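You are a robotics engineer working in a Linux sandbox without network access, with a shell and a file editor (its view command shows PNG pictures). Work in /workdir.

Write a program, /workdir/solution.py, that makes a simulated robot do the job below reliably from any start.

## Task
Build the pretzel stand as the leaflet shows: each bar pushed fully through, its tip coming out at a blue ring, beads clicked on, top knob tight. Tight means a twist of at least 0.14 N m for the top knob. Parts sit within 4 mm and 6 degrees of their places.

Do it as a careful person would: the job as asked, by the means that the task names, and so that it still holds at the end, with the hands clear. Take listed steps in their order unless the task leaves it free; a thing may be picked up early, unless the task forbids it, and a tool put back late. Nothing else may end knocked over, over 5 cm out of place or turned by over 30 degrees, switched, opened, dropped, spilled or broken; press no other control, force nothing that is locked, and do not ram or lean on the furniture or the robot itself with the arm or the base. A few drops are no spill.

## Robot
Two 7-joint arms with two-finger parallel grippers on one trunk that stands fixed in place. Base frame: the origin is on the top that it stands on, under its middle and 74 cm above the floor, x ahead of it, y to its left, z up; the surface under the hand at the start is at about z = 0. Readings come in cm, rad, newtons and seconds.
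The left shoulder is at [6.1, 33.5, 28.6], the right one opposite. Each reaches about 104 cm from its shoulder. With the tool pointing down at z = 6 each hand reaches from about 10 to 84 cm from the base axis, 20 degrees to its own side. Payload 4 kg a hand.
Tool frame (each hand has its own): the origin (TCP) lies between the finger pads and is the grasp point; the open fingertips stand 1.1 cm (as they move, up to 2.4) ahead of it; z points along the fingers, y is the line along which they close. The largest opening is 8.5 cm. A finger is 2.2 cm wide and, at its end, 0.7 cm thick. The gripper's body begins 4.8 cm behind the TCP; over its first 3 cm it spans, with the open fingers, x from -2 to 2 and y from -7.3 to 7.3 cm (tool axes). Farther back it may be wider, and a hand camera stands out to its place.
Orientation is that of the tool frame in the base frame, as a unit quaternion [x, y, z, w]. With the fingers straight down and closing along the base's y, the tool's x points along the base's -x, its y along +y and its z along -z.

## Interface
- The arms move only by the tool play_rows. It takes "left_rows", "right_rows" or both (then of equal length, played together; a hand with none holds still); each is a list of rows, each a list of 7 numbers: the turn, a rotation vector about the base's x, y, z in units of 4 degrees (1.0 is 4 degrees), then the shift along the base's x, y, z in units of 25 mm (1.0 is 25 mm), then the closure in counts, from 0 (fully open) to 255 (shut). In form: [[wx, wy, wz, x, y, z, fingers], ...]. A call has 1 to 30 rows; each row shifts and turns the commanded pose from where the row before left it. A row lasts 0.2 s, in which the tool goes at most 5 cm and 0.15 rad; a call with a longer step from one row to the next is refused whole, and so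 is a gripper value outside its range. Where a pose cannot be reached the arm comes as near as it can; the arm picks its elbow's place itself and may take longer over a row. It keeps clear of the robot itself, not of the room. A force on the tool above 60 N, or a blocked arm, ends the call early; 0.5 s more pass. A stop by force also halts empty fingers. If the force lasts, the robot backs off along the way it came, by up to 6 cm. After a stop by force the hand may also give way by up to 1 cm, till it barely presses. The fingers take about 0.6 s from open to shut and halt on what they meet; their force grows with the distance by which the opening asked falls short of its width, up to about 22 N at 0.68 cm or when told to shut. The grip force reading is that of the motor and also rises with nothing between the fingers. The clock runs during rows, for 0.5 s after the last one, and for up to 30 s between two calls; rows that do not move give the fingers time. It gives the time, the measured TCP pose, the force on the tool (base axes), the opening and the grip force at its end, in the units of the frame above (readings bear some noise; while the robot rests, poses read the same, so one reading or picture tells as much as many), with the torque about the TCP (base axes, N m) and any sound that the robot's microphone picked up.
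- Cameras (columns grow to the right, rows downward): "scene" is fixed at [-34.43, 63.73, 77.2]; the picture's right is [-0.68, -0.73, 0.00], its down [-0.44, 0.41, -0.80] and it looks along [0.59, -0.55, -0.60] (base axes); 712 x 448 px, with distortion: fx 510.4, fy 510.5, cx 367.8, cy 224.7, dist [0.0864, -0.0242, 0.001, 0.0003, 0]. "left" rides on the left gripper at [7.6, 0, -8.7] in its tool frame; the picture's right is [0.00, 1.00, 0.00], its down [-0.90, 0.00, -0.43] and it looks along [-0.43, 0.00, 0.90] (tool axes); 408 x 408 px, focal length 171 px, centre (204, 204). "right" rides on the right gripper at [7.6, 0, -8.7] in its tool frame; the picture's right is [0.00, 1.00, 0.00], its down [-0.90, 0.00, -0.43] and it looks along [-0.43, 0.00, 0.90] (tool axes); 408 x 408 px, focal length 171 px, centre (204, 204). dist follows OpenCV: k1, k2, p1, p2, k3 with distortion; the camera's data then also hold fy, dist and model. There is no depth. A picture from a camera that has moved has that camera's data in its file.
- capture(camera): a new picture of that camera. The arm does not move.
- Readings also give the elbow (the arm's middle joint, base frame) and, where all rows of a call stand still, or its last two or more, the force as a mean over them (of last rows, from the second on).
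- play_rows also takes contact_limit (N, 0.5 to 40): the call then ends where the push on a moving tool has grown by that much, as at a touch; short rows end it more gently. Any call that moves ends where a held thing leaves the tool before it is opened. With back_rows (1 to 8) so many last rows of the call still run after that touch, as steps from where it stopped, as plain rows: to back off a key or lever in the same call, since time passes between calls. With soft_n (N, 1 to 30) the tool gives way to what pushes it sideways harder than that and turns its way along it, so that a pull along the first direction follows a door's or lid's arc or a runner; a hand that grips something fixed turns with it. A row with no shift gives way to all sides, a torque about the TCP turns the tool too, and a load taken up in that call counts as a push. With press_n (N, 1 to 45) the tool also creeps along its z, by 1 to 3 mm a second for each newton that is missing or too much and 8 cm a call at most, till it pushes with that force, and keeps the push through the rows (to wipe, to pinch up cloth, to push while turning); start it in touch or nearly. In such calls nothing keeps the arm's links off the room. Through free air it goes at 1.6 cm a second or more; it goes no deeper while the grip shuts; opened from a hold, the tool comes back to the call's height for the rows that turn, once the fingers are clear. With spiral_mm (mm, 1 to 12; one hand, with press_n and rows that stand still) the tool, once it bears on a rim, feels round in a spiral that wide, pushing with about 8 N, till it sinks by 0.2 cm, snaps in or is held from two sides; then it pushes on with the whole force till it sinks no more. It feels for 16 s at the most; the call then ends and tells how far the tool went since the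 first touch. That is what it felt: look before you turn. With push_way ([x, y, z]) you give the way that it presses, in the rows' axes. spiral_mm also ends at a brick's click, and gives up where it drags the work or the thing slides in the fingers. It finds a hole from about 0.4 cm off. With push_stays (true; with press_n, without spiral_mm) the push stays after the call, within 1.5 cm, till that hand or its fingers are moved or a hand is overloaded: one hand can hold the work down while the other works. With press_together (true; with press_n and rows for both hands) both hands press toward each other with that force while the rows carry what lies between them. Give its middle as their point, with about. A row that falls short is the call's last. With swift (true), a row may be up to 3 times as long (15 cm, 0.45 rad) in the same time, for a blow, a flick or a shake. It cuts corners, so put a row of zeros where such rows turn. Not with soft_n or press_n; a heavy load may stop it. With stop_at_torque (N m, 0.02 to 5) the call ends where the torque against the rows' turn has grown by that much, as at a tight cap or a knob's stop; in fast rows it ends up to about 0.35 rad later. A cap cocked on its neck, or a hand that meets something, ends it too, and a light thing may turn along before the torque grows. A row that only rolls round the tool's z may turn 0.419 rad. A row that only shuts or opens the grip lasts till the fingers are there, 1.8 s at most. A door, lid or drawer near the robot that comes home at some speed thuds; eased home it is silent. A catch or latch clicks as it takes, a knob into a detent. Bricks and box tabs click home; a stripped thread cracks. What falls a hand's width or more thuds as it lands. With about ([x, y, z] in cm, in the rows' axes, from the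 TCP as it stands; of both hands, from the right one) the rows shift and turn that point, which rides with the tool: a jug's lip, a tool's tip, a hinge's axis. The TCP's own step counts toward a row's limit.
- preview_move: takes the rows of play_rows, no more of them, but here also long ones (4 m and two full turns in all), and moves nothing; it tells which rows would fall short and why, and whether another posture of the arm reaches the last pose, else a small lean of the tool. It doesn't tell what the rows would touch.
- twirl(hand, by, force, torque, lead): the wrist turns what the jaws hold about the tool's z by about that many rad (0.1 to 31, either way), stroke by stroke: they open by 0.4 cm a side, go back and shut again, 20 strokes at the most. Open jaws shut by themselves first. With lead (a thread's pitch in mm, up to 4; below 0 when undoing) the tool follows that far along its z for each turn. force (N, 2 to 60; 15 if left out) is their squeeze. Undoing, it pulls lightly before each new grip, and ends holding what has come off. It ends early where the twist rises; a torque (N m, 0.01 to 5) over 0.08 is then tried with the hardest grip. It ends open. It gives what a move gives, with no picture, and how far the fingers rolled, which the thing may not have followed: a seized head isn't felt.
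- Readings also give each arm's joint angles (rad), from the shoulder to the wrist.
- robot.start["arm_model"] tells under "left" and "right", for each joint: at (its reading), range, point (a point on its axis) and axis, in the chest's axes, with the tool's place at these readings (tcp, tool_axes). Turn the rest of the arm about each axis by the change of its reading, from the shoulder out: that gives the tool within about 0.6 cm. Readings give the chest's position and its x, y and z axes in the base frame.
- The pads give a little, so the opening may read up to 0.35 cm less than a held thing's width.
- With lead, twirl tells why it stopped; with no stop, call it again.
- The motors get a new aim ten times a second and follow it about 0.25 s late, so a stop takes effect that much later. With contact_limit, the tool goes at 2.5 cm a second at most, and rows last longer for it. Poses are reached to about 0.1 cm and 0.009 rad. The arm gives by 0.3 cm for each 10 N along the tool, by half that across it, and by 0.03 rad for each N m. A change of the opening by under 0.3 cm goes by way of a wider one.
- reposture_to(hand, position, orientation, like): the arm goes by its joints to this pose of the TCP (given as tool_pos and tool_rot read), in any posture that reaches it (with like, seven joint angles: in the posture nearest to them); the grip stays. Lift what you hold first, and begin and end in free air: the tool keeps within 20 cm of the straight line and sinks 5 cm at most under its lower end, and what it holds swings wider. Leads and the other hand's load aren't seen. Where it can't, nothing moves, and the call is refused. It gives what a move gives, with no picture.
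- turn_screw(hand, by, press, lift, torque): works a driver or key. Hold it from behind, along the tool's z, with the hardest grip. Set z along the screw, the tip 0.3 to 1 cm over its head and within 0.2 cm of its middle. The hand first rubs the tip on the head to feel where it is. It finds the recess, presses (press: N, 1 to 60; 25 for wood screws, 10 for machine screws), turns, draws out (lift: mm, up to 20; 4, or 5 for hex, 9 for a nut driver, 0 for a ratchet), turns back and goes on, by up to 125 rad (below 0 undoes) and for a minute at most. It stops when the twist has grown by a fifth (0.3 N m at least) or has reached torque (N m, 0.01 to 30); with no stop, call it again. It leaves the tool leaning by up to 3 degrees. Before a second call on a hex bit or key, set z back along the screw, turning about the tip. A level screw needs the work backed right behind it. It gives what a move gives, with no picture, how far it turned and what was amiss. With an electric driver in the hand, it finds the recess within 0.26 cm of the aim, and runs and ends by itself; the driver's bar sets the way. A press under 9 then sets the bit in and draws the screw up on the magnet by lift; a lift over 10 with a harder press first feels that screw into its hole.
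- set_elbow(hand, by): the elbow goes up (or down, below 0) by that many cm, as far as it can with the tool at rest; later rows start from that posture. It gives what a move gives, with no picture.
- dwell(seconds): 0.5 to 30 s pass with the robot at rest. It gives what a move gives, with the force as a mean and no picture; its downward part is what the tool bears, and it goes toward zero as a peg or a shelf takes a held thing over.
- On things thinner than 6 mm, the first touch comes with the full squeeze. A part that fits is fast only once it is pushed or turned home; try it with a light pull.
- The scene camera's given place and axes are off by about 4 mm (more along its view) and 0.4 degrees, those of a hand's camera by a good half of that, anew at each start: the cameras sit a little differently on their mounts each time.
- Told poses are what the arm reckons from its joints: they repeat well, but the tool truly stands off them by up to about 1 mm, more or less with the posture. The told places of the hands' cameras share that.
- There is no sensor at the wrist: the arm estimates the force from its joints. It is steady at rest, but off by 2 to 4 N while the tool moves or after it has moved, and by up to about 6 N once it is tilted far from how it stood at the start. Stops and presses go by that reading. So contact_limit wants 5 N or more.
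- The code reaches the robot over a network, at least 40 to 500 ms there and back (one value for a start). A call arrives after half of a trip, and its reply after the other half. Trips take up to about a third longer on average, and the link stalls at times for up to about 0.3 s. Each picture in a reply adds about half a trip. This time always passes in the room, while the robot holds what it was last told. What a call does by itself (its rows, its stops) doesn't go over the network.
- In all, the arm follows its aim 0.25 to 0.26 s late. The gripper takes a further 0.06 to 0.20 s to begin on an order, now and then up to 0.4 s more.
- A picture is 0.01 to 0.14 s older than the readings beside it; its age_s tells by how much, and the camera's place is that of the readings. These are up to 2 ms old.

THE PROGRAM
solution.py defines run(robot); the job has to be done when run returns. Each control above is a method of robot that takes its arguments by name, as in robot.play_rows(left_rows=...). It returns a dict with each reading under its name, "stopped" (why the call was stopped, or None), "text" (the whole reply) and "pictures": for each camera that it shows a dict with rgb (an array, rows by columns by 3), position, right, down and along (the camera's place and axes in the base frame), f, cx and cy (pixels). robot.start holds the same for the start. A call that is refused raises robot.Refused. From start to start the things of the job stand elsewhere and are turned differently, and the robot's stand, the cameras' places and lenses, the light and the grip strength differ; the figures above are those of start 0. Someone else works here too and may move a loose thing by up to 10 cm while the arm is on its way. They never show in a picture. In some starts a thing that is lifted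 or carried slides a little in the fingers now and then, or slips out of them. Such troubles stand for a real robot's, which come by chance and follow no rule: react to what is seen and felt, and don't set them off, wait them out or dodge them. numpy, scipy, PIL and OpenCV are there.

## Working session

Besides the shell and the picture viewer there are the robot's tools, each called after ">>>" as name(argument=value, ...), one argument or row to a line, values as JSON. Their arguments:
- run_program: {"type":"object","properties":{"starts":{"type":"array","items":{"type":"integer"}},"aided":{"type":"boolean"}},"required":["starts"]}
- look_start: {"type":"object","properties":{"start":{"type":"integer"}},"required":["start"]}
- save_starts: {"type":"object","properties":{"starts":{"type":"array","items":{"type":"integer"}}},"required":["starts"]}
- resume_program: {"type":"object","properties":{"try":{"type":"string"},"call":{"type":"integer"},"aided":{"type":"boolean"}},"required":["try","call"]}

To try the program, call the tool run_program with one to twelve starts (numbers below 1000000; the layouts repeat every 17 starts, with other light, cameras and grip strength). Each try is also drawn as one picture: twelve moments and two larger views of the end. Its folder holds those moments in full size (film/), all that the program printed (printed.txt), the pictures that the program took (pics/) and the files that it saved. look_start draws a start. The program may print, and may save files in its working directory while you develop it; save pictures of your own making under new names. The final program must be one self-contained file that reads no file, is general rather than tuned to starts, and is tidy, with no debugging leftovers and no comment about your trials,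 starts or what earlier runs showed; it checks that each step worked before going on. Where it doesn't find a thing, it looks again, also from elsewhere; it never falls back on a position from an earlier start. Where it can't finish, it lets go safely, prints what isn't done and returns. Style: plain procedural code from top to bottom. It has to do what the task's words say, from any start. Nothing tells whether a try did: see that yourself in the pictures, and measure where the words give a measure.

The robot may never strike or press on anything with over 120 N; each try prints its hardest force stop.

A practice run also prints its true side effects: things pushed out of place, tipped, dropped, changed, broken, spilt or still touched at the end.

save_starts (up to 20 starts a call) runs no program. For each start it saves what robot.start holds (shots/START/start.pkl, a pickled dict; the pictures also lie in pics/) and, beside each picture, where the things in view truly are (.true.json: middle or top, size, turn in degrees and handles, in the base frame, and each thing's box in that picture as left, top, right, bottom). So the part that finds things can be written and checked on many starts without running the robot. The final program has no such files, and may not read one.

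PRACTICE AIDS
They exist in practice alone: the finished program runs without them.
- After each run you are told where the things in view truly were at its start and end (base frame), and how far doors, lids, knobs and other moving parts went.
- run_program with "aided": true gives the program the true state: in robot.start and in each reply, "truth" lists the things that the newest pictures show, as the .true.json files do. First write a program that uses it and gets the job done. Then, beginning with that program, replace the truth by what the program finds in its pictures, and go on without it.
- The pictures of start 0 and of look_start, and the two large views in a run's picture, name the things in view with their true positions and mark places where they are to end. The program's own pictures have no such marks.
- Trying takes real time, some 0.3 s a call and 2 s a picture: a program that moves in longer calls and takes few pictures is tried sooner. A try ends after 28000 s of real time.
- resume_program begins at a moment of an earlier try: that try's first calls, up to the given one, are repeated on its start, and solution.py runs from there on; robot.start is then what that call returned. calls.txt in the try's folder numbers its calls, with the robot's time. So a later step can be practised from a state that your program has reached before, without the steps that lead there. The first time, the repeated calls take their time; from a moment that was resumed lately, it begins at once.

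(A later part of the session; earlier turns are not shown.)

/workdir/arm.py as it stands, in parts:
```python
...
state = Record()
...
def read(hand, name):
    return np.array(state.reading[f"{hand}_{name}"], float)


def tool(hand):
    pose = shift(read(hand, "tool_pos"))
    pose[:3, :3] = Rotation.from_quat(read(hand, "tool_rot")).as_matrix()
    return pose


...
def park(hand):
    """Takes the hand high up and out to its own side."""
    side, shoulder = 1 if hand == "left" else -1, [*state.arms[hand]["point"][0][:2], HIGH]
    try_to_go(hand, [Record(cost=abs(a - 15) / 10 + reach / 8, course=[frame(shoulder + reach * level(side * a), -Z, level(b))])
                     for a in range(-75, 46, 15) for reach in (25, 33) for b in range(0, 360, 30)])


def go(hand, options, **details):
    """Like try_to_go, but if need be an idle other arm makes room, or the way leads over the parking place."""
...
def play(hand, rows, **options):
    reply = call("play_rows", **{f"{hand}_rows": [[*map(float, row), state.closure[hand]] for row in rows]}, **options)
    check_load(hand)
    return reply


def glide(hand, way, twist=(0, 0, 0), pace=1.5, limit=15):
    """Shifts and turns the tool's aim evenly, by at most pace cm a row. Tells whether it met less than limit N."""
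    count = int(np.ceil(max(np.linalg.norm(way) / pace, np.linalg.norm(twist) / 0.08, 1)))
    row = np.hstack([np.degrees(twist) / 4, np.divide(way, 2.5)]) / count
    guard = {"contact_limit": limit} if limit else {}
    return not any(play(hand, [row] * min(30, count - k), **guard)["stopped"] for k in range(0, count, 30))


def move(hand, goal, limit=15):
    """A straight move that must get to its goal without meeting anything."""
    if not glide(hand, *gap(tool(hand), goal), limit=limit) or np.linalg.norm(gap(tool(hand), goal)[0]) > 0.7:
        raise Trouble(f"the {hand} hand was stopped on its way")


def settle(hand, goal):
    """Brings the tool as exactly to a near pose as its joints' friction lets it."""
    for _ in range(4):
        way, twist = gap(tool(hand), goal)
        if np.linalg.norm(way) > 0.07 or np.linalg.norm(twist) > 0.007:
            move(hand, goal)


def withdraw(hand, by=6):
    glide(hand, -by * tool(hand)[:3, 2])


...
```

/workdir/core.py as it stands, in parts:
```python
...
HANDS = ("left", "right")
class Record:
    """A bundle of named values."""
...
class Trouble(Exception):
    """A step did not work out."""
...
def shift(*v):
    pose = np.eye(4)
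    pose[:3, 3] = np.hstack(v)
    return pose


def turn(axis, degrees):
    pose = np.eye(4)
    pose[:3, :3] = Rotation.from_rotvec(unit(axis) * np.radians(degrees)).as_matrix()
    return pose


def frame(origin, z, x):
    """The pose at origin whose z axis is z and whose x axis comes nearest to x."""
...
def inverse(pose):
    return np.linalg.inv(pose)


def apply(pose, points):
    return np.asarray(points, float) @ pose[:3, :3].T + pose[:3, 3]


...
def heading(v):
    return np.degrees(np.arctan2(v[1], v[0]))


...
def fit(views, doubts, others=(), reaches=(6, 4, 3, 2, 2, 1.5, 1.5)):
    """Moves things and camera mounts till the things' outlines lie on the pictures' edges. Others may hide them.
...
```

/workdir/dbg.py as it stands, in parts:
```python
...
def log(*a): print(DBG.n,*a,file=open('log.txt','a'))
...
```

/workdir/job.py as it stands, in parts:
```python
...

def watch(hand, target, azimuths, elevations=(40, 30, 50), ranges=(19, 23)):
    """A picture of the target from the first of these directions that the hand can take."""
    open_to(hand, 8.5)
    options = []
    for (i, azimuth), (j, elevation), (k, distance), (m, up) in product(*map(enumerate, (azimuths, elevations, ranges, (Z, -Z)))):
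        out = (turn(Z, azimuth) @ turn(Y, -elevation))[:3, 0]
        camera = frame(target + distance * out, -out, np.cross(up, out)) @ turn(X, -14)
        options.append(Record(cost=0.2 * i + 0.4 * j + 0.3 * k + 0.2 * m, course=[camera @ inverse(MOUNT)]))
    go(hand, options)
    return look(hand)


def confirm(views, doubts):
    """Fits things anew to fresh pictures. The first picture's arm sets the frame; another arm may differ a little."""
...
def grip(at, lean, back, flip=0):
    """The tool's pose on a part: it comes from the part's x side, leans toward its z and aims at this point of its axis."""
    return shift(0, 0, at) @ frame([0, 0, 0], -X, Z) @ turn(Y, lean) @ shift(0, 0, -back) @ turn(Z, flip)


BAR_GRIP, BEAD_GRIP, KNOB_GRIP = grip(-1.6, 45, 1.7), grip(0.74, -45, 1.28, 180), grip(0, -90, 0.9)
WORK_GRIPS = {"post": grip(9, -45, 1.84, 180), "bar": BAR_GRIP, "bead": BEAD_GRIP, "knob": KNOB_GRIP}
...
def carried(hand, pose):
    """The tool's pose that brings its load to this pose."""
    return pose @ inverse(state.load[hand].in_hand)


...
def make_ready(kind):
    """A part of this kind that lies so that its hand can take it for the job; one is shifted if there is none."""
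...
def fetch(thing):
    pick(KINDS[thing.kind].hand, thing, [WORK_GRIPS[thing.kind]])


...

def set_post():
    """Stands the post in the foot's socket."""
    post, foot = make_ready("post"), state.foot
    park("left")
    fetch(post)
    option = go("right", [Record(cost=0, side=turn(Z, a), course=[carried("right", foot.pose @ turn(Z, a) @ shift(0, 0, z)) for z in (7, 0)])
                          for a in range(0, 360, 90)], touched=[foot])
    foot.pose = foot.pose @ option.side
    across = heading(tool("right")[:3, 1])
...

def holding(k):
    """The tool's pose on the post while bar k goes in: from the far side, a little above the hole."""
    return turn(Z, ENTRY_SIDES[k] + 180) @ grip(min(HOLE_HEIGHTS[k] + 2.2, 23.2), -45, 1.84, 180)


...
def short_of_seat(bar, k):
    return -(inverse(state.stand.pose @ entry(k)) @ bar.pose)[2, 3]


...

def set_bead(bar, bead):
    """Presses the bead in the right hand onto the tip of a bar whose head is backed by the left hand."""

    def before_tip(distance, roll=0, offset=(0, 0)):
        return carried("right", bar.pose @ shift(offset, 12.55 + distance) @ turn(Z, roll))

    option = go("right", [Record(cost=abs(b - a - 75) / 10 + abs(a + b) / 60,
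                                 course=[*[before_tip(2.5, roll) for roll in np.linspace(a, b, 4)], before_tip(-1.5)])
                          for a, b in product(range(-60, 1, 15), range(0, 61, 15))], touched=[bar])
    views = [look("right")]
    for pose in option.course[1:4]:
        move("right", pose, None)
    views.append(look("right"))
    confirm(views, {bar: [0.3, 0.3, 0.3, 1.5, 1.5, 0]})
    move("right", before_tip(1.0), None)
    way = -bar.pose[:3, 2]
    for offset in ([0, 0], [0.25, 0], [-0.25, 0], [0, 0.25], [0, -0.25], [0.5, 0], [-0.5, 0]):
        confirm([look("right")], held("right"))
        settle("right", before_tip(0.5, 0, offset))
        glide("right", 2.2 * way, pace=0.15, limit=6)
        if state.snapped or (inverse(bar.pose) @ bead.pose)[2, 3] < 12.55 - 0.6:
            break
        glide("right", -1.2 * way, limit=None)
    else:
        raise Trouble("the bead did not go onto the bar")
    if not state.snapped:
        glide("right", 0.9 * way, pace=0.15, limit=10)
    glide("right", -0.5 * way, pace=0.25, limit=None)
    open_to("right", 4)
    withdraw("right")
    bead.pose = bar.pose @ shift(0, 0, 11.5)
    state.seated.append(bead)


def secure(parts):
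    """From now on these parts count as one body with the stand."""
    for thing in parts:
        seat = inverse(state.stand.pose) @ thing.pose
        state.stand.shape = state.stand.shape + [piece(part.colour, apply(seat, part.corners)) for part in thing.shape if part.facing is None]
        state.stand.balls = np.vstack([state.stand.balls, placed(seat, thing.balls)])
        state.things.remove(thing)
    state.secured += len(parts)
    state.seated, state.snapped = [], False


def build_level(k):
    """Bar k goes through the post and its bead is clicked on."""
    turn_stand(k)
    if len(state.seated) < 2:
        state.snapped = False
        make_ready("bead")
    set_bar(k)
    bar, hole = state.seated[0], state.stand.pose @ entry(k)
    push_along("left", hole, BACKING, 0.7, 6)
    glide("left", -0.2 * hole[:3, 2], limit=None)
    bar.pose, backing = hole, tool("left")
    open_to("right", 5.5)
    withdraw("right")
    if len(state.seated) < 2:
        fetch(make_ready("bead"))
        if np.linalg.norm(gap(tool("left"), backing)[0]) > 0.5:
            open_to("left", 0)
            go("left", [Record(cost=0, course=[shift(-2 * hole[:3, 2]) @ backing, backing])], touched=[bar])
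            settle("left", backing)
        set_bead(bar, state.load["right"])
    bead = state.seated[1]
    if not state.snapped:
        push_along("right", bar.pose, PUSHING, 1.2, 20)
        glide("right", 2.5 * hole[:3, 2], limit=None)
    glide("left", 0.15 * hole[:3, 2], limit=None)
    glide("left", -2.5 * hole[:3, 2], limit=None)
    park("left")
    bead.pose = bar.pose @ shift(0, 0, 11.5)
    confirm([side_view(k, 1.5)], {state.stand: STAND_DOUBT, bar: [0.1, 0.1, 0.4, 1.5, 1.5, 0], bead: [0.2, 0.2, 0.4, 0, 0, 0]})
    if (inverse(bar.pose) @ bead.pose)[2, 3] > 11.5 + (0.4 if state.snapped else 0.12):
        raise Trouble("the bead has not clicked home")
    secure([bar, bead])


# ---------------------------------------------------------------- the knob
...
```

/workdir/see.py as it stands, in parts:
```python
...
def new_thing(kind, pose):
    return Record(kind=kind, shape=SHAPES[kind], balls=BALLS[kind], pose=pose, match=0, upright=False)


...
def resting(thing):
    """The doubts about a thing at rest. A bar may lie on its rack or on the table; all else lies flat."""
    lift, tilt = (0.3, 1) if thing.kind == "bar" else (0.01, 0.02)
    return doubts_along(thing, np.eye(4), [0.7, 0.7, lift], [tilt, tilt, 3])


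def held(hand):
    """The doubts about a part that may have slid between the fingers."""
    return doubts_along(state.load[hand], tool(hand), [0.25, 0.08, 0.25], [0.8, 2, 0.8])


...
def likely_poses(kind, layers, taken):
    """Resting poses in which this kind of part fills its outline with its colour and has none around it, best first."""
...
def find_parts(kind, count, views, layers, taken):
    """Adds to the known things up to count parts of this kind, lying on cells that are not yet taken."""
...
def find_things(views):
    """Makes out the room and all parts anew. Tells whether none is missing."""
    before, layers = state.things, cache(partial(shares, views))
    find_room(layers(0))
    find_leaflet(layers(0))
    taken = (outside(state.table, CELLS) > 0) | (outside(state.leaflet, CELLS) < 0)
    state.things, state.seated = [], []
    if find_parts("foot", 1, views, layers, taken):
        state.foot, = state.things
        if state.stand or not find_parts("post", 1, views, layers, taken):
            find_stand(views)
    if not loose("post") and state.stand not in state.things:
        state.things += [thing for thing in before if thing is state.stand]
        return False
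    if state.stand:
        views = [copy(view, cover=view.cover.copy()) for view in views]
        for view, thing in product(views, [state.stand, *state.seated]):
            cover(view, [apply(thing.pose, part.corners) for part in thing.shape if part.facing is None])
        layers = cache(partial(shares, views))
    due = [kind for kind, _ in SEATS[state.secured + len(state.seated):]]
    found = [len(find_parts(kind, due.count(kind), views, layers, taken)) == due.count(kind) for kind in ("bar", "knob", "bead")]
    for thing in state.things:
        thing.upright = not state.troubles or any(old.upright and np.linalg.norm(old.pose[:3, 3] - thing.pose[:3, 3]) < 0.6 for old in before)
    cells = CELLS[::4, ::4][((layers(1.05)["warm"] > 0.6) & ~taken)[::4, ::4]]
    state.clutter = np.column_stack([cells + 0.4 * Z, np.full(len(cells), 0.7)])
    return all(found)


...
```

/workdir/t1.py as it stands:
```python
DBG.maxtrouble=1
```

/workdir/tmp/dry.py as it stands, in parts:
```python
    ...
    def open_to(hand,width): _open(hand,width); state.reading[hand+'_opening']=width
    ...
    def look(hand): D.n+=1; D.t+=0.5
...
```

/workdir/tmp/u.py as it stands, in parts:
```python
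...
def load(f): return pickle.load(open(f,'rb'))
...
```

View /workdir/tmp/a.png

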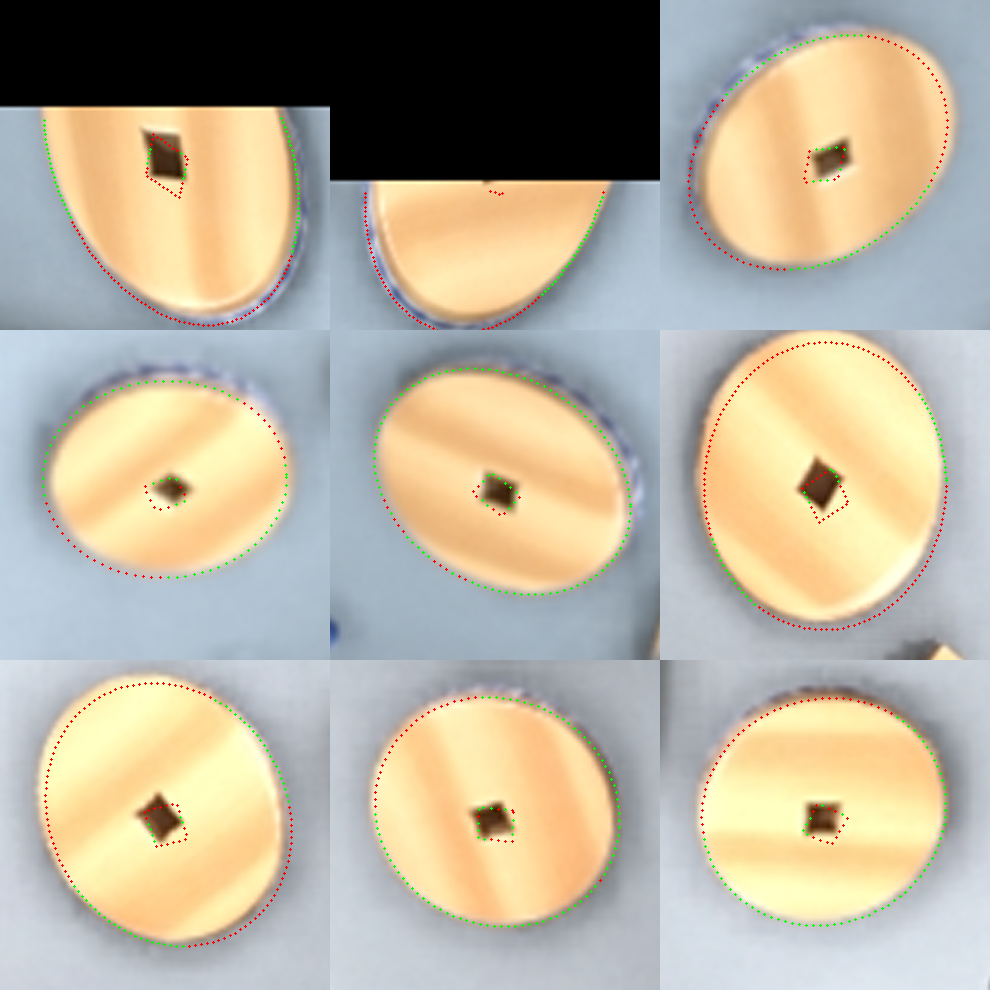

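```bash
cd /workdir && cp job.py old/job_c5a.py && cp see.py old/see_c5a.py && python3 - <<'E'
import re
s=open('see.py').read()
s=s.replace('''    state.things, state.seated = [], []
    if find_parts("foot"''','''    state.things, state.seated = [], []
    for pose in islice(likely_poses("foot", layers, taken), 1):
        fit(views, {**resting(new_thing("foot", pose)), **{mount: [0.3] * 6 for mount in state.mount.values() if not mount.known}})
    if find_parts("foot"''')
open('see.py','w').write(s)
j=open('job.py').read()
j=j.replace('''def watch(hand, target, azimuths, elevations=(40, 30, 50), ranges=(19, 23)):''','''def watch(hand, target, azimuths, elevations=(40, 30, 50), ranges=(19, 23), spare=0):''')
j=j.replace('''    go(hand, options)
    return look(hand)''','''    go(hand, options, spare=spare)
    return look(hand)''')
j=j.replace("grip(0.74, -45, 1.28, 180), grip(0, -90, 0.9)","grip(0.74, -45, 1.28), grip(0, -90, 0.9)")
a=j.index('def set_post():'); b=j.index('def holding(k):')
j=j[:a]+'''def wiggle_down(hand):
    """Presses down while the load is turned to and fro and led round in small circles."""
    phase = np.linspace(0, 2 * np.pi, 25)
    radius = 0.15 * np.sin(phase / 2)
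    path = np.column_stack([0 * phase, 0 * phase, 5 * np.sin(2 * phase) / 4,
                            radius * np.cos(3 * phase) / 2.5, radius * np.sin(3 * phase) / 2.5, 0 * phase])
    play(hand, np.diff(path, axis=0), press_n=7, push_way=[0, 0, -1], about=(state.load[hand].pose - tool(hand))[:3, 3].tolist())


def set_post():
    """Stands the post in the foot's socket."""
    post, foot = make_ready("post"), state.foot
    park("left")
    fetch(post)
    option = go("right", [Record(cost=0, side=turn(Z, a), course=[carried("right", foot.pose @ turn(Z, a) @ shift(0, 0, z)) for z in (7, 0)])
                          for a in range(0, 360, 90)], touched=[foot])
    foot.pose = foot.pose @ option.side
    foot_doubt = {foot: [0.7, 0.7, 0.01, 0, 0, 0.5]}
    confirm([look("right")], foot_doubt)
    move("right", carried("right", foot.pose @ shift(0, 0, 3.3)))
    across = heading(tool("right")[:3, 1])
    try:
        watch("left", apply(foot.pose, [0, 0, 5]), [across + side + a for a in (0, 20, -20, 40, -40) for side in (0, 180)], (25, 35), (24, 29), 3)
        hands = HANDS[::-1]
    except Trouble:
        hands = ["right"]
    for _ in range(3):
        for _ in range(2):
            confirm([look(hand) for hand in hands], {**held("right"), **foot_doubt})
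            settle("right", carried("right", foot.pose @ shift(0, 0, 3)))
        glide("right", -3.5 * Z, pace=0.3, limit=7)
        if post.pose[2, 3] > foot.pose[2, 3] + 0.3:
            wiggle_down("right")
        confirm([look(hand) for hand in hands], {**held("right"), **foot_doubt})
        if post.pose[2, 3] < foot.pose[2, 3] + 0.6:
            break
        glide("right", (foot.pose[2, 3] + 3.3 - post.pose[2, 3]) * Z, limit=None)
    else:
        raise Trouble("the post did not go into the foot")
    open_to("right", 5.5)
    withdraw("right")
    post.pose = frame(foot.pose[:3, 3], Z, post.pose[:3, 0])
    confirm([look(hand) for hand in hands], {post: [0.3, 0.3, 0.3, 1, 1, 2], foot: [0.3, 0.3, 0.05, 0, 0, 0]})
    if post.pose[2, 3] > foot.pose[2, 3] + 0.35:
        raise Trouble("the post does not sit fully in the foot")
    state.stand, state.secured = post, 1


'''+j[b:]
a=j.index('def set_bead('); b=j.index('def secure(')
j=j[:a]+'''def set_bead(bar, bead):
    """Presses the bead in the right hand onto the tip of a bar whose head is backed by the left hand."""

    def before_tip(*place):
        return carried("right", bar.pose @ shift(0, 0, 12.55) @ shift(place) @ option.roll)

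    def depth_on_tip():
        return 12.55 - (inverse(bar.pose) @ bead.pose)[2, 3] - (tool("left")[:3, 3] - backed) @ way

    options = [Record(cost=abs(a) / 15, roll=turn(Z, a), places=[(7, side, -3.5), (7, -side, -3.5), (0, 0, 2.5), (0, 0, -1.5)])
               for a in range(-45, 46, 15) for side in (8, -8)]
    for option in options:
        option.course = [before_tip(*place) for place in option.places]
    for offset in ([0, 0], [0, 0], [0.25, 0], [-0.25, 0], [0, 0.25], [0, -0.25]):
        option = go("right", options, touched=[bar])
        views = [look("right")]
        move("right", option.course[1], None)
        views.append(look("right"))
        confirm(views, {bar: [0.3, 0.3, 0.3, 1.5, 1.5, 0]})
        confirm(views[1:], held("right"))
        way, backed = -bar.pose[:3, 2], tool("left")[:3, 3]
        move("right", before_tip(0, 0, 2.5), None)
        settle("right", before_tip(*offset, 0.6))
        glide("right", 2.2 * way, pace=0.15, limit=6)
        if depth_on_tip() > 0.3 and not state.snapped:
            glide("right", 1.3 * way, pace=0.15, limit=14)
        if state.snapped or depth_on_tip() > 0.45:
            break
        glide("right", -3 * way, limit=None)
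    else:
        raise Trouble("the bead did not go onto the bar")
    glide("right", -0.4 * way, pace=0.25, limit=None)
    open_to("right", 4)
    withdraw("right")
    bead.pose = bar.pose @ shift(0, 0, 11.5)
    state.seated.append(bead)


'''+j[b:]
j=j.replace('''    glide("left", -0.2 * hole[:3, 2], limit=None)
    bar.pose, backing''','''    bar.pose, backing''')
j=j.replace('''PUSHING, 1.2, 20)''','''PUSHING, 2, 19)''')
j=j.replace('''    glide("left", 0.15 * hole[:3, 2], limit=None)
''','''    glide("left", 0.5 * hole[:3, 2], pace=0.15, limit=None)
''')
j=j.replace('''    if (inverse(bar.pose) @ bead.pose)[2, 3] > 11.5 + (0.4 if state.snapped else 0.12):
        raise Trouble("the bead has not clicked home")
''','''    if (inverse(bar.pose) @ bead.pose)[2, 3] > 11.5 + (0.4 if state.snapped else 0.12):
        raise Trouble("the bead has not clicked home")
    if short_of_seat(bar, k) > 0.3:
        raise Trouble("the bar is not fully through")
''')
open('job.py','w').write(j)
E
cat tmp/dry.py
```

```text
exec(open('/workdir/tmp/off.py').read())
import time,os,traceback
VERB=os.environ.get('V')
def dry():
    g=globals(); D=Record(n=0,t=0,aim={})
    def call(name,**k):
        D.n+=1; stopped=None
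        if name=='reposture_to':
            D.t+=1+2.7*abs(read(k['hand'],'joint angles')-k['like']).max(); setq(k['hand'],k['like'])
        if name=='play_rows':
            h='left' if 'left_rows' in k else 'right'; T=tool(h); q=read(h,'joint angles')
            for r in k[h+'_rows']:
                T=T.copy(); T[:3,:3]=Rotation.from_rotvec(np.radians(4*np.array(r[:3]))).as_matrix()@T[:3,:3]; T[:3,3]+=2.5*np.array(r[3:6])
                q,ok=solve(h,T[None],q[None],8); q=q[0]; D.t+=0.2
                if not ok[0] or not within_limits(h,q[None])[0]: print('   !! row short',h,q,[x.name for x in traceback.extract_stack()[-6:-2]]); break
            D.t+=0.7
            setq(h,q,None if state.closure[h]==255 else 8.5-state.closure[h]/30)
        if name=='twirl': stopped='torque asked for'
        for hand,load in state.load.items():
            if load: load.pose=tool(hand)@load.in_hand
        return {**state.reading,'stopped':stopped}
    def shut_on(hand,width): open_to(hand,0); state.reading[hand+'_opening']=width
    _open=g['open_to']
    def open_to(hand,width): _open(hand,width); state.reading[hand+'_opening']=width
    def confirm(views,doubts):
        for t in doubts: t.match=1
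    def examine(thing): thing.upright=True
    def look(hand): D.n+=1; D.t+=0.5
    g.update(call=call,shut_on=shut_on,open_to=open_to,confirm=confirm,look=look,examine=examine)
    state.robot=Record(Refused=KeyError)
    for n in ('set_post','slide_stand','build_level','screw_on_knob','shift_aside','put_down','park','set_bar','set_bead'):
        def mk(n,f):
            def w(*a):
                if VERB or n in('shift_aside',): print('  -',n,[getattr(x,'kind',x) for x in a],round(D.t),round(time.process_time()))
                return f(*a)
            return w
        g[n]=mk(n,g[n])
    return D
if __name__=='__main__':
  D=None
  for s in map(int,sys.argv[1:]):
    f=f'/workdir/tmp/found{s}.pkl'
    if os.path.exists(f):
        offline(s); vars(state).update(pickle.load(open(f,'rb')))
    else:
        t0=time.process_time(); vs=survey_views(s); ok=find_things(vs); print(s,ok,round(time.process_time()-t0),' '.join(f"{t.kind}{np.round(t.pose[:3,3],1).tolist()}m{t.match:.2f}".replace(' ','') for t in state.things),len(state.clutter))
        pickle.dump({k:v for k,v in vars(state).items() if k in('things','foot','table','room','leaflet','clutter')},open(f,'wb'))
    if D is None: D=dry()
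    state.robot=Record(Refused=KeyError); D.n=D.t=0; t0=time.process_time()
    try:
        for hand in HANDS: glide(hand, (HIGH - tool(hand)[2, 3]) * Z, limit=None)
        build(); res='OK'
    except Trouble as e: res=f'TROUBLE {e} '+str([x.name+':'+str(x.lineno) for x in traceback.extract_tb(e.__traceback__) if x.name!='w'][-4:])
    print(s,res,'site',state.site and (state.site.pose[:2,3],round(heading(state.site.pose[:3,0]))),'calls',D.n,'t',round(D.t),'cpu',round(time.process_time()-t0),flush=True)
```

```bash
cd /workdir && export OMP_NUM_THREADS=1 OPENBLAS_NUM_THREADS=1; (python3 tmp/dry.py 0 1 2 3 4 5 6 7 8 > tmp/d1.txt 2>&1 & python3 tmp/dry.py 9 10 11 12 13 14 15 16 > tmp/d2.txt 2>&1; wait); cat tmp/d1.txt tmp/d2.txt | cut -c1-200
```

```text
0 OK site (array([37.2,  1.9]), 90) calls 461 t 812 cpu 10
   !! row short left [ 0.51  0.78 -0.39  0.41  0.3   1.97  2.47] ['<module>', 'glide', '<genexpr>']
  - shift_aside ['knob'] 801 24
1 OK site (array([35.1,  1.9]), 90) calls 499 t 892 cpu 15
2 OK site (array([37.2,  4. ]), 90) calls 488 t 894 cpu 12
3 OK site (array([37.2, -0.2]), 90) calls 480 t 862 cpu 10
   !! row short left [ 0.62  0.83 -0.07  0.34  0.05  1.98  2.5 ] ['<module>', 'glide', '<genexpr>']
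4 OK site (array([33. ,  1.9]), 90) calls 476 t 856 cpu 16
5 OK site (array([35.1,  1.9]), 90) calls 479 t 858 cpu 12
  - shift_aside ['knob'] 794 86
6 OK site (array([37.2,  6.1]), 90) calls 496 t 888 cpu 12
7 OK site (array([35.1, -2.3]), 90) calls 481 t 877 cpu 10
   !! row short left [-1.02  0.82 -0.45  2.49 -0.82  0.52  2.48] ['fetch', 'pick', 'glide', '<genexpr>']
  - shift_aside ['bar'] 457 105
  - shift_aside ['bar'] 654 108
8 OK site (array([33. ,  1.9]), 90) calls 512 t 901 cpu 13
  - shift_aside ['bar'] 439 7
  - shift_aside ['knob'] 816 12
9 OK site (array([35.1,  1.9]), 90) calls 511 t 907 cpu 13
  - shift_aside ['post'] 4 14
10 OK site (array([30.9, 20.8]), 90) calls 497 t 924 cpu 19
  - shift_aside ['post'] 5 33
  - shift_aside ['knob'] 798 44
11 OK site (array([37.2,  4. ]), 90) calls 500 t 885 cpu 13
12 OK site (array([37.2,  4. ]), 90) calls 477 t 876 cpu 12
   !! row short left [ 0.57  0.84 -0.26  0.28  0.21  2.03  2.49] ['<module>', 'glide', '<genexpr>']
  - shift_aside ['bar'] 261 62
  - shift_aside ['bar'] 453 64
  - shift_aside ['bar'] 652 67
13 OK site (array([33. ,  1.9]), 90) calls 514 t 901 cpu 14
14 OK site (array([37.2,  4. ]), 90) calls 481 t 892 cpu 11
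15 OK site (array([37.2,  1.9]), 90) calls 479 t 867 cpu 12
16 OK site (array([35.1,  1.9]), 90) calls 477 t 863 cpu 11
```

```bash
cd /workdir && echo "DBG.maxtrouble=3" > t1.py && ./mk.sh core.py arm.py see.py job.py dbg.py t1.py
```

```text
built
```

>>> run_program(
  starts=[1,3,8,10,11],
  aided=true,
)

```text
start 1: the program ran to its end; ended at 1084 s after 518 calls; force stops 0; side effects: ps post is still touched; picture: runs/031_start1/film.png
truly, at the start (base frame, cm): round foot middle [24.3, -12.0, 1.5], turned -58.0 degrees; square post middle [43.0, -15.0, 1.5], turned -106.0 degrees; hanging bar middle [14.9, 27.7, 2.0], turned 174.0 degrees; hanging bar middle [19.9, 27.1, 2.0], turned -6.0 degrees; hanging bar middle [25.1, 26.6, 2.0], turned -6.0 degrees; hanging bar middle [30.3, 26.1, 2.0], turned -6.0 degrees; end bead middle [20.8, -37.2, 1.1], turned 89.0 degrees; end bead middle [34.7, -32.6, 1.1], turned 81.0 degrees; end bead middle [19.0, -48.6, 1.1], turned 61.0 degrees; end bead middle [43.8, -54.1, 1.1], turned -66.0 degrees; top knob middle [29.6, -29.4, 1.8], turned 84.0 degrees; leaflet middle [56.3, 24.6, 13.3], turned -84.0 degrees
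truly, at the end (base frame, cm): round foot middle [35.1, 1.9, 1.5], turned -90.0 degrees; square post middle [35.1, 1.4, 15.0], turned 90.0 degrees; hanging bar middle [14.9, 27.6, 2.0], turned 174.0 degrees; hanging bar middle [35.0, 8.5, 21.7], turned 179.0 degrees; hanging bar middle [34.1, 1.3, 17.6], turned 76.0 degrees; hanging bar middle [35.1, 0.9, 13.6], turned 156.0 degrees; end bead middle [20.8, -37.2, 1.1], turned 89.0 degrees; end bead middle [44.8, 1.4, 17.9], turned -90.0 degrees; end bead middle [19.0, -48.6, 1.1], turned 61.0 degrees; end bead middle [35.0, 11.5, 14.0], turned 177.0 degrees; top knob middle [29.6, -29.4, 1.8], turned 84.0 degrees; leaflet middle [56.3, 24.6, 13.3], turned -84.0 degrees; bar rest middle [22.6, 27.3, 1.0], turned -96.0 degrees
Trouble: the post is not where it was expected.
Trouble: the post slipped out of the right hand.
Trouble: the bar stuck in its hole.
Trouble: the bar stuck in its hole.

start 3: the program ran to its end; ended at 768 s after 414 calls; force stops 0; side effects: ps bar2 is still touched; picture: runs/031_start3/film.png
truly, at the start (base frame, cm): round foot middle [16.1, -7.3, 1.5], turned 166.0 degrees; square post middle [43.5, -17.0, 1.5], turned -79.0 degrees; hanging bar middle [26.1, 24.9, 2.0], turned -172.0 degrees; hanging bar middle [31.1, 25.5, 2.0], turned 7.0 degrees; hanging bar middle [36.2, 26.2, 2.0], turned 7.0 degrees; hanging bar middle [41.4, 26.9, 2.0], turned 7.0 degrees; end bead middle [35.3, -12.6, 1.1], turned -44.0 degrees; end bead middle [33.1, -34.2, 1.1], turned -35.0 degrees; end bead middle [18.1, -30.4, 1.1], turned 19.0 degrees; end bead middle [38.3, -40.8, 1.1], turned 19.0 degrees; top knob middle [32.6, -23.8, 1.8], turned -135.0 degrees;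 bar rest middle [33.7, 26.3, 1.0], turned -83.0 degrees; leaflet middle [60.1, 33.0, 13.3], turned -94.0 degrees
truly, at the end (base frame, cm): round foot middle [37.3, -1.6, 1.5], turned -2.0 degrees; square post middle [37.2, -1.6, 14.9], turned 0.0 degrees; hanging bar middle [26.1, 24.9, 2.0], turned -172.0 degrees; hanging bar middle [37.0, 13.7, 17.3], turned -2.0 degrees; hanging bar middle [26.3, 39.8, 0.8], turned -78.0 degrees; hanging bar middle [36.6, -1.6, 13.5], turned 90.0 degrees; end bead middle [35.3, -12.6, 1.1], turned -44.0 degrees; end bead middle [33.1, -34.2, 1.1], turned -35.0 degrees; end bead middle [18.1, -30.4, 1.1], turned 19.0 degrees; end bead middle [47.2, -1.6, 13.5], turned 90.0 degrees; top knob middle [32.6, -23.8, 1.8], turned -135.0 degrees; bar rest middle [33.7, 26.3, 1.0], turned -83.0 degrees; leaflet middle [60.1, 33.0, 13.3], turned -94.0 degrees
Trouble: the bar stuck in its hole.
Trouble: the bar is not where it was expected.
Trouble: the bar is not where it was expected.
Trouble: the bar is not where it was expected.

start 8: the program ran to its end; ended at 1767 s after 747 calls; force stops 0; side effects: none; picture: runs/031_start8/film.png
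truly, at the start (base frame, cm): round foot middle [24.4, -12.2, 1.5], turned 25.0 degrees; square post middle [42.8, -21.9, 1.5], turned -68.0 degrees; hanging bar middle [19.2, 18.1, 2.0], turned -157.0 degrees; hanging bar middle [23.8, 20.1, 2.0], turned 23.0 degrees; hanging bar middle [28.6, 22.2, 2.0], turned 23.0 degrees; hanging bar middle [33.4, 24.3, 2.0], turned 23.0 degrees; end bead middle [21.8, -32.5, 1.1], turned 150.0 degrees; end bead middle [22.1, -42.6, 1.1], turned 108.0 degrees; end bead middle [27.7, -36.7, 1.1], turned -13.0 degrees; end bead middle [32.3, -58.5, 1.1], turned 122.0 degrees; top knob middle [34.1, -43.3, 1.8], turned -165.0 degrees; bar rest middle [26.1, 21.6, 1.0], turned -67.0 degrees; leaflet middle [57.5, 28.1, 13.3], turned -91.0 degrees
truly, at the end (base frame, cm): round foot middle [32.7, 0.9, 1.5], turned 86.0 degrees; square post middle [32.7, 0.9, 14.9], turned 176.0 degrees; hanging bar middle [32.7, 1.5, 25.5], turned 177.0 degrees; hanging bar middle [31.8, 0.9, 21.5], turned -87.0 degrees; hanging bar middle [32.6, 0.2, 17.5], turned 176.0 degrees; hanging bar middle [33.3, 0.8, 13.5], turned -94.0 degrees; end bead middle [42.4, 0.2, 21.8], turned -92.0 degrees; end bead middle [33.3, 10.8, 17.5], turned 177.0 degrees; end bead middle [22.7, 1.5, 13.5], turned 86.0 degrees; top knob middle [32.7, 0.9, 29.8], turned -108.0 degrees; leaflet middle [57.5, 28.1, 13.3], turned -91.0 degrees; bar rest middle [25.9, 21.5, 1.0], turned -66.0 degrees
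Trouble: the bar is not fully through.
Trouble: the bar is not fully through.
Trouble: the right hand did not get hold of its part.
The pretzel stand is built.

start 10: the program ran to its end; ended at 762 s after 404 calls; force stops 0; side effects: none; picture: runs/031_start10/film.png
truly, at the start (base frame, cm): round foot middle [27.6, 28.4, 1.5], turned 60.0 degrees; square post middle [27.3, 6.3, 1.5], turned -133.0 degrees; hanging bar middle [37.0, 53.4, 2.0], turned 158.0 degrees; hanging bar middle [41.7, 51.5, 2.0], turned -22.0 degrees; hanging bar middle [46.6, 49.6, 2.0], turned -22.0 degrees; hanging bar middle [51.4, 47.7, 2.0], turned -22.0 degrees; end bead middle [19.6, 12.0, 1.1], turned 60.0 degrees; end bead middle [15.1, 9.3, 1.1], turned 66.0 degrees; end bead middle [3.8, 11.6, 1.1], turned -51.0 degrees; top knob middle [10.4, 17.6, 1.8], turned 120.0 degrees; bar rest middle [44.4, 50.9, 1.0], turned -112.0 degrees; leaflet middle [69.3, 33.1, 13.3], turned -131.0 degrees
truly, at the end (base frame, cm): round foot middle [30.8, 19.4, 1.5], turned 178.0 degrees; square post middle [30.8, 19.4, 14.9], turned -92.0 degrees; hanging bar middle [37.0, 53.4, 2.0], turned 158.0 degrees; hanging bar middle [30.8, 20.0, 13.5], turned -2.0 degrees; hanging bar middle [46.6, 49.6, 2.0], turned -22.0 degrees; hanging bar middle [51.4, 47.7, 2.0], turned -22.0 degrees; end bead middle [30.5, 9.3, 13.5], turned 178.0 degrees; end bead middle [15.1, 9.3, 1.1], turned 66.0 degrees; end bead middle [3.8, 11.6, 1.1], turned -51.0 degrees; end bead middle [-14.3, 9.2, 1.1], turned 131.0 degrees; top knob middle [10.4, 17.6, 1.8], turned 120.0 degrees; leaflet middle [69.3, 33.1, 13.3], turned -131.0 degrees; bar rest middle [44.4, 50.9,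 1.0], turned -112.0 degrees
Trouble: the bar is not fully through.
Trouble: the bead has not clicked home.
Trouble: the bead has not clicked home.
Trouble: the bead has not clicked home.

start 11: the program ran to its end; ended at 1334 s after 696 calls; force stops 0; side effects: none; picture: runs/031_start11/film.png
truly, at the start (base frame, cm): round foot middle [16.4, -0.6, 1.5], turned 146.0 degrees; square post middle [39.6, -10.9, 1.5], turned -120.0 degrees; hanging bar middle [18.2, 31.2, 2.0], turned 150.0 degrees; hanging bar middle [22.6, 28.7, 2.0], turned -30.0 degrees; hanging bar middle [27.1, 26.1, 2.0], turned -30.0 degrees; hanging bar middle [31.6, 23.5, 2.0], turned -30.0 degrees; end bead middle [24.7, -29.0, 1.1], turned 35.0 degrees; end bead middle [6.7, -20.8, 1.1], turned 123.0 degrees; end bead middle [22.8, -41.7, 1.1], turned 61.0 degrees; end bead middle [29.3, -41.6, 1.1], turned -96.0 degrees; top knob middle [17.7, -28.4, 1.8], turned -103.0 degrees; leaflet middle [55.4, 37.7, 13.3], turned -93.0 degrees; bar rest middle [25.1, 27.8, 1.0], turned -120.0 degrees
truly, at the end (base frame, cm): round foot middle [37.5, 2.8, 1.5], turned 88.0 degrees; square post middle [37.5, 2.8, 14.9], turned 178.0 degrees; hanging bar middle [37.5, 3.3, 25.5], turned 178.0 degrees; hanging bar middle [36.8, 2.8, 21.5], turned 88.0 degrees; hanging bar middle [37.5, 2.0, 17.5], turned 170.0 degrees; hanging bar middle [38.1, 2.8, 13.5], turned -92.0 degrees; end bead middle [37.9, 12.6, 17.8], turned -8.0 degrees; end bead middle [37.1, -7.3, 25.5], turned 178.0 degrees; end bead middle [47.4, 2.4, 21.5], turned -92.0 degrees; end bead middle [27.5, 3.1, 13.5], turned -92.0 degrees; top knob middle [22.0, -14.6, 2.2], turned 21.0 degrees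; bar rest middle [25.2, 27.7, 1.0], turned -120.0 degrees; leaflet middle [55.4, 37.7, 13.3], turned -93.0 degrees
Trouble: the bar is not fully through.
Trouble: the knob is not where it was expected.
Trouble: the knob is not where it was expected.
Trouble: the knob slipped out of the right hand.
```

```bash
cd /workdir && cat > tmp/lg.py <<'E'
import sys,re
run=sys.argv[1]; a=int(sys.argv[2]) if len(sys.argv)>2 else 0; b=int(sys.argv[3]) if len(sys.argv)>3 else 9999; pat=sys.argv[4] if len(sys.argv)>4 else ''
for l in open(f'/workdir/runs/{run}/log.txt'):
    m=re.match(r'(\d+) ',l)
    if m and not a<=int(m[1])<=b: continue
    if pat and not re.search(pat,l): continue
    l=re.sub(r" cpu \d+ real \d+","",l); l=re.sub(r"\{'stopped': .stopped in row (\d+) \(\w+ hand\): the force on the tool changed by as much as was asked",r"STOP r\1",l); l=re.sub(r"; the com.*","",l)
    l=re.sub(r"\[\s+","[",l); l=re.sub(r"\s+\]","]",l); l=re.sub(r" +"," ",l); l=l.replace('-0. ','0 ').replace('-0.]','0]').replace('0. ','0 ') if False else l
    l=re.sub(r"(?<![\d.])-?0\.(?=[ \]])","0",l); l=re.sub(r"(?<![\d])0\.(?=\d)",".",l); l=re.sub(r" r\[0 0 0\]","",l); l=re.sub(r"\{'hand.*","",l); l=l.replace('confirm ','').replace('glide<','')
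    print(l.rstrip()[:330])
E
cat > tmp/cl.sh <<'E'
#!/bin/bash
awk -v a=$2 -v b=$3 '$1>=a && $1<=b' /workdir/runs/$1/calls.log | sed -e 's/ q \[[^]]*\]//' -e 's/ T \[[^]]*\]//' -e "s/{'contact_limit': \([0-9]*\)}/L\1/" -e "s/{'stopped': .stopped in row \([0-9]*\) ([a-z]* hand): the force on the tool changed by as much as was asked/STOP r\1/" -e 's/; the com.*//' -e 's/glide<//' -e 's/, / /g' | grep -v -E "${4:-try_to_go}" | cut -c1-190
E
chmod +x tmp/cl.sh; python3 tmp/lg.py 031_start8 52 9999 "==|TROUBLE|set_bead|build_level|heard|knob|REF" | grep -v found
```

```text
53 == set_post t 102.5
92 == slide_stand t 187.0
103 == build_level 0 t 215.6
155 ! set_bar<build_level l F [.6, -1.0, 1.9] STOP r24
166 ! push_along<build_level l F [.3, .1, -.1] STOP r10
179 - set_bead bar bead t 375.6
186 set_bead [184, 186] | bar m.72 [32.95 3.2 13.55] d[.07 -.05 -.07] r[-.3 2.1 0] E[.05 .27 .07]
186 set_bead [186] | bead m.77 [24.93 -6.1 20.41] d[0 .02 .05] E[-.07 0 .01]
189 ! set_bead<build_level r F [.1, -1.1, 1.4] STOP r15
200 build_level [200] | post m.96 [32.82 1.23 3.06] d[-.48 .08 .1] r[0 0 -.4] E[-.07 .05 .01] | bar m1.00 [32.89 2.96 13.54] d[-.02 .05 .23] r[.6 -.7 0] E[0 .13 .05] | bead m.87 [32.96 -8.64 13.71] d[-.18 -.04 .34] E[.06 .06 .11]
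200 TROUBLE the bar is not fully through ['build_level:1435']
200 == let_go t 417.0
200 == survey t 417.0
223 == build_level 0 t 456.7
241 ! push_along<build_level l F [-.1, .1, 1.1] STOP r10
251 build_level [251] | post m.94 [32.9 1.02 3.04] d[-.27 -.05 .08] r[0 .1 -.4] E[-.1 -.02 -.01] | bar m1.00 [32.76 2.64 13.44] d[-.03 .01 .1] r[-.3 .1 0] E[-.15 .11 -.06] | bead m.94 [32.62 -9.11 13.38] d[-.03 .1 .35] E[-.08 -.11 -.12]
251 == build_level 1 t 538.8
316 ! push_along<build_level l F [-.7, -.3, .1] STOP r10
330 - set_bead bar bead t 695.9
335 set_bead [333, 335] | bar m.70 [33.14 2.59 17.49] d[-.1 -.11 -.12] r[-.2 2.1 0] E[.13 .26 .02]
335 set_bead [335] | bead m.78 [40.93 -6.72 24.66] d[.08 -.02 .04] E[-.07 .18 .06]
339 ! set_bead<build_level r F [-.9, -.4, .4] STOP r15
350 build_level [350] | post m.80 [33.02 .77 3.02] d[.03 .3 -.07] r[.3 .3 -1.] E[-.08 .04 -.04] | bar m.98 [33.06 2.56 17.53] d[.04 .08 .02] r[-.5 -.5 0] E[-.06 .23 .05] | bead m.87 [32.93 -9.06 17.81] d[-.02 .11 .16] E[.23 .14 .21]
350 TROUBLE the bar is not fully through ['build_level:1435']
350 == let_go t 736.9
350 == survey t 736.9
374 == build_level 1 t 780.1
395 ! push_along<build_level l F [-.6, -1.2, .6] STOP r11
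406 build_level [406] | post m.78 [32.87 .74 2.98] d[.19 .16 -.08] r[-.2 -.2 .2] E[-.2 .12 -.07] | bar m.98 [33. 2.1 17.5] d[-.07 -.01 .21] r[0 -.2 0] E[-.03 .07 -.01] | bead m.92 [32.62 -9.54 17.37] d[-.13 .01 .36] E[-.08 -.04 -.13]
406 == build_level 2 t 865.1
469 ! set_bar<build_level l F [-1.2, 1.0, .1] STOP r24
478 ! push_along<build_level l F [-.2, .7, .3] STOP r10
489 TROUBLE the right hand did not get hold of its part ['fetch:1108', 'pick:1012', 'take:995', 'shut_on:594']
489 == let_go t 1033.8
491 == survey t 1040.3
514 == build_level 2 t 1077.0
533 ! push_along<build_level l F [.3, .2, 1.5] STOP r10
549 - set_bead bar bead t 1176.0
554 set_bead [552, 554] | bar m.60 [33.09 2.32 21.47] d[0 -.15 -.14] r[-.4 1.4 0] E[.08 .29 -.01]
554 set_bead [554] | bead m.74 [40.89 -7.03 28.5] d[.06 -.04 .03] E[-.11 .07 .1]
560 ! set_bead<build_level r F [.9, -1.0, 2.1] STOP r14
570 build_level [570] | post m.89 [32.81 .81 2.99] d[-.08 -.05 .02] r[.1 .2 -.8] E[-.15 .04 -.06] | bar m1.00 [33.01 2.4 21.54] d[.07 .08 -.08] r[1.1 -.6 0] E[-.08 .27 .05] | bead m.92 [32.98 -9.31 21.54] d[-.19 -.01 .13] E[.08 .09 .04]
570 == build_level 3 t 1217.3
666 ! push_along<build_level l F [-.8, -1.0, .7] STOP r10
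678 - set_bead bar bead t 1437.9
683 set_bead [681, 683] | bar m.64 [32.97 2.57 25.41] d[0 -.1 -.35] r[-.2 1.3 0] E[.06 .25 -.07]
683 set_bead [683] | bead m.83 [24.6 -6.76 32.22] d[.01 .01 -.01] E[-.1 .04 .02]
687 ! set_bead<build_level r F [1.1, -.8, 3.5] STOP r13
697 build_level [697] | post m.77 [33.31 .96 3.08] d[.11 .2 .17] r[.2 0 .7] E[.22 0 .03] | bar m1.00 [32.89 2.61 25.54] d[.13 .08 -.03] r[1.4 -1. 0] E[-.1 .18 .04] | bead m.92 [32.79 -9.15 25.45] d[-.2 -.05 .23] E[-.11 -.05 -.05]
697 == screw_on_knob t 1476.7
703 pick [703] | knob m1.00 [34.05 -43.33 1.8] d[-.28 .02 0] E[-.05 -.03 0]
709 pick [709] | knob m.91 [33.94 -43.31 7.84] d[.05 .06 -.03] E[-.06 .09 -.06]
717 screw_on_knob [717] | post m.91 [33.15 .74 3.07] d[-.16 -.22 -.02] r[-.2 .3 -1.8] E[.13 -.16 .01]
725 screw_on_knob [724, 725] | post m.69 [33.55 .55 2.96] d[.4 -.17 -.11] r[-.6 -.9 .9] E[.34 -.23 -.1] | knob m.67 [32.77 .73 34.61] d[-.02 .01 -.06] E[-.13 -.07 -.09]
730 screw_on_knob [729, 730] | post m.63 [33.52 .62 3.03] d[-.02 .07 .07] r[.2 .1 -.1] E[.34 -.2 -.03] | knob m.75 [32.73 .83 31.13] d[.06 0 -.09] E[-.17 -.07 -.17]
732 ! screw_on_knob<build r F [-.3, .3, 1.3] STOP r10
733 ! screw_on_knob<build<_run_code r F [-.7, 1.3, -.3] {'fingers rolled': 12.008, 'strokes': 6}
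734 ! screw_on_knob<build<_run_code r F [.2, 1.2, .9] {'fingers rolled': 12.008, 'strokes': 6}
735 ! screw_on_knob<build<_run_code r F [.0, .7, .2] {'fingers rolled': 12.008, 'strokes': 5}
736 ! screw_on_knob<build<_run_code r F [.7, .7, .7] {'stopped': 'the twist at the wrist rose to the torque asked for', 'fingers rolled': 1.658, 'strokes': 3}
740 screw_on_knob [739, 740] | post m.70 [33.08 .54 3.02] d[-.44 -.09 0] r[-.1 .4 -3.5] E[.18 -.26 -.03] | knob m.84 [32.8 .79 29.84] d[-.08 -.01 .03] E[.1 -.11 .04]
```

```bash
cd /workdir && tmp/cl.sh 031_start8 160 196; echo; tmp/cl.sh 031_start8 336 346;  python3 tmp/lg.py 031_start8 478 491;  tmp/cl.sh 031_start8 484 490
```

```text
165 move<settle l 349.4 [32.84 14.63 14.77] F [0.9 -1.2 2.1] op 0.0 L15 
166 push_along<build_level l 352.2 [32.89 13.65 14.77] F [0.3 0.1 -0.1] op 0.0 L6 STOP r10
167 open_to<build_level<build r 353.5 [32.87 -0.01 16.97] F [0.1 0.1 1.9] op 5.48  
168 withdraw<build_level r 356.7 [32.85 -4.25 21.14] F [-0.1 -1.6 0.6] op 5.48 L15 
169 open_to<pick<fetch r 358.0 [32.85 -4.27 21.15] F [0.0 -0.7 2.3] op 3.96  
175 move<take r 370.9 [34.28 -56.79 4.45] F [-2.2 4.8 -2.5] op 3.96 L15 
176 move<settle r 372.7 [33.01 -57.88 2.71] F [-1.9 3.8 -3.2] op 3.96 L15 
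177 open_to<shut_on<take r 373.9 [33.04 -57.86 2.71] F [-2.0 4.6 -3.7] op 2.24  
178 pick<fetch r 375.6 [33.09 -57.88 8.71] F [-1.8 5.5 -3.6] op 2.24  
185 move<set_bead r 389.1 [25.26 -7.7 21.31] F [-0.1 0.7 -0.5] op 2.24  
187 move<set_bead r 392.2 [33.32 -13.38 14.86] F [-1.4 2.4 1.7] op 2.24  
188 move<settle r 393.8 [33.2 -11.54 14.87] F [0.1 0.1 0.5] op 2.24 L15 
189 set_bead<build_level r 397.6 [33.2 -9.82 14.89] F [0.1 -1.1 1.4] op 2.24 L6 STOP r15
190 set_bead<build_level r 398.8 [33.16 -10.23 14.88] F [-0.8 1.5 0.7] op 2.24  
191 open_to<set_bead<build_level r 400.3 [33.16 -10.23 15.0] F [0.9 1.2 1.5] op 4.04  
192 withdraw<set_bead r 403.6 [34.22 -14.35 19.16] F [0.3 1.8 0.4] op 4.04 L15 
193 build_level<build l 405.2 [32.86 13.48 14.73] F [0.3 -0.3 0.8] op 0.0  
194 build_level<build l 406.5 [32.87 16.02 14.71] F [-0.7 -3.5 0.9] op 0.0  
196 open_to<watch<side_view r 411.5 [34.31 -14.4 19.13] F [0.2 0.9 0.7] op 8.52  

336 move<set_bead r 710.7 [33.03 -14.15 18.85] F [-0.9 -0.2 0.9] op 2.2  
337 move<settle r 712.3 [33.14 -12.22 18.75] F [-0.3 -0.5 1.6] op 2.2 L15 
338 move<settle r 713.3 [33.06 -12.27 18.75] F [0.9 0.4 2.6] op 2.2 L15 
339 set_bead<build_level r 717.1 [32.95 -10.45 18.77] F [-0.9 -0.4 0.4] op 2.2 L6 STOP r15
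340 set_bead<build_level r 718.3 [33.02 -10.84 18.76] F [0.4 2.9 0.6] op 2.2  
341 open_to<set_bead<build_level r 719.5 [33.02 -10.83 18.78] F [0.1 0.8 1.7] op 4.0  
342 withdraw<set_bead r 722.8 [33.0 -15.0 23.2] F [0.3 -0.7 2.2] op 4.0 L15 
343 build_level<build l 724.4 [33.1 12.8 18.93] F [0.2 1.2 0.7] op 0.0  
344 build_level<build l 725.7 [33.11 15.31 18.89] F [-0.6 -2.2 1.1] op 0.0  
346 open_to<watch<side_view r 730.6 [33.0 -14.98 23.18] F [-0.5 -0.3 2.3] op 8.52  
478 ! push_along<build_level l F [-.2, .7, .3] STOP r10
486 pick [486] | bead m1.00 [22.11 -42.54 1.05] d[-.24 .15 0] E[.01 .06 -.05]
489 TROUBLE the right hand did not get hold of its part ['fetch:1108', 'pick:1012', 'take:995', 'shut_on:594']
489 == let_go t 1033.8
491 == survey t 1040.3
487 move<take r 1030.6 [24.75 -42.54 4.54] F [-2.0 5.2 -1.5] op 3.96 L15 
488 move<settle r 1032.4 [23.03 -42.56 2.69] F [-2.3 5.4 -2.1] op 3.96 L15 
489 open_to<shut_on<take r 1033.8 [23.06 -42.56 2.7] F [-2.4 5.9 -2.6] op 0.0  
490 withdraw<let_go l 1037.1 [33.19 12.84 28.77] F [-0.9 -1.5 -0.7] op 0.0 L15 
```

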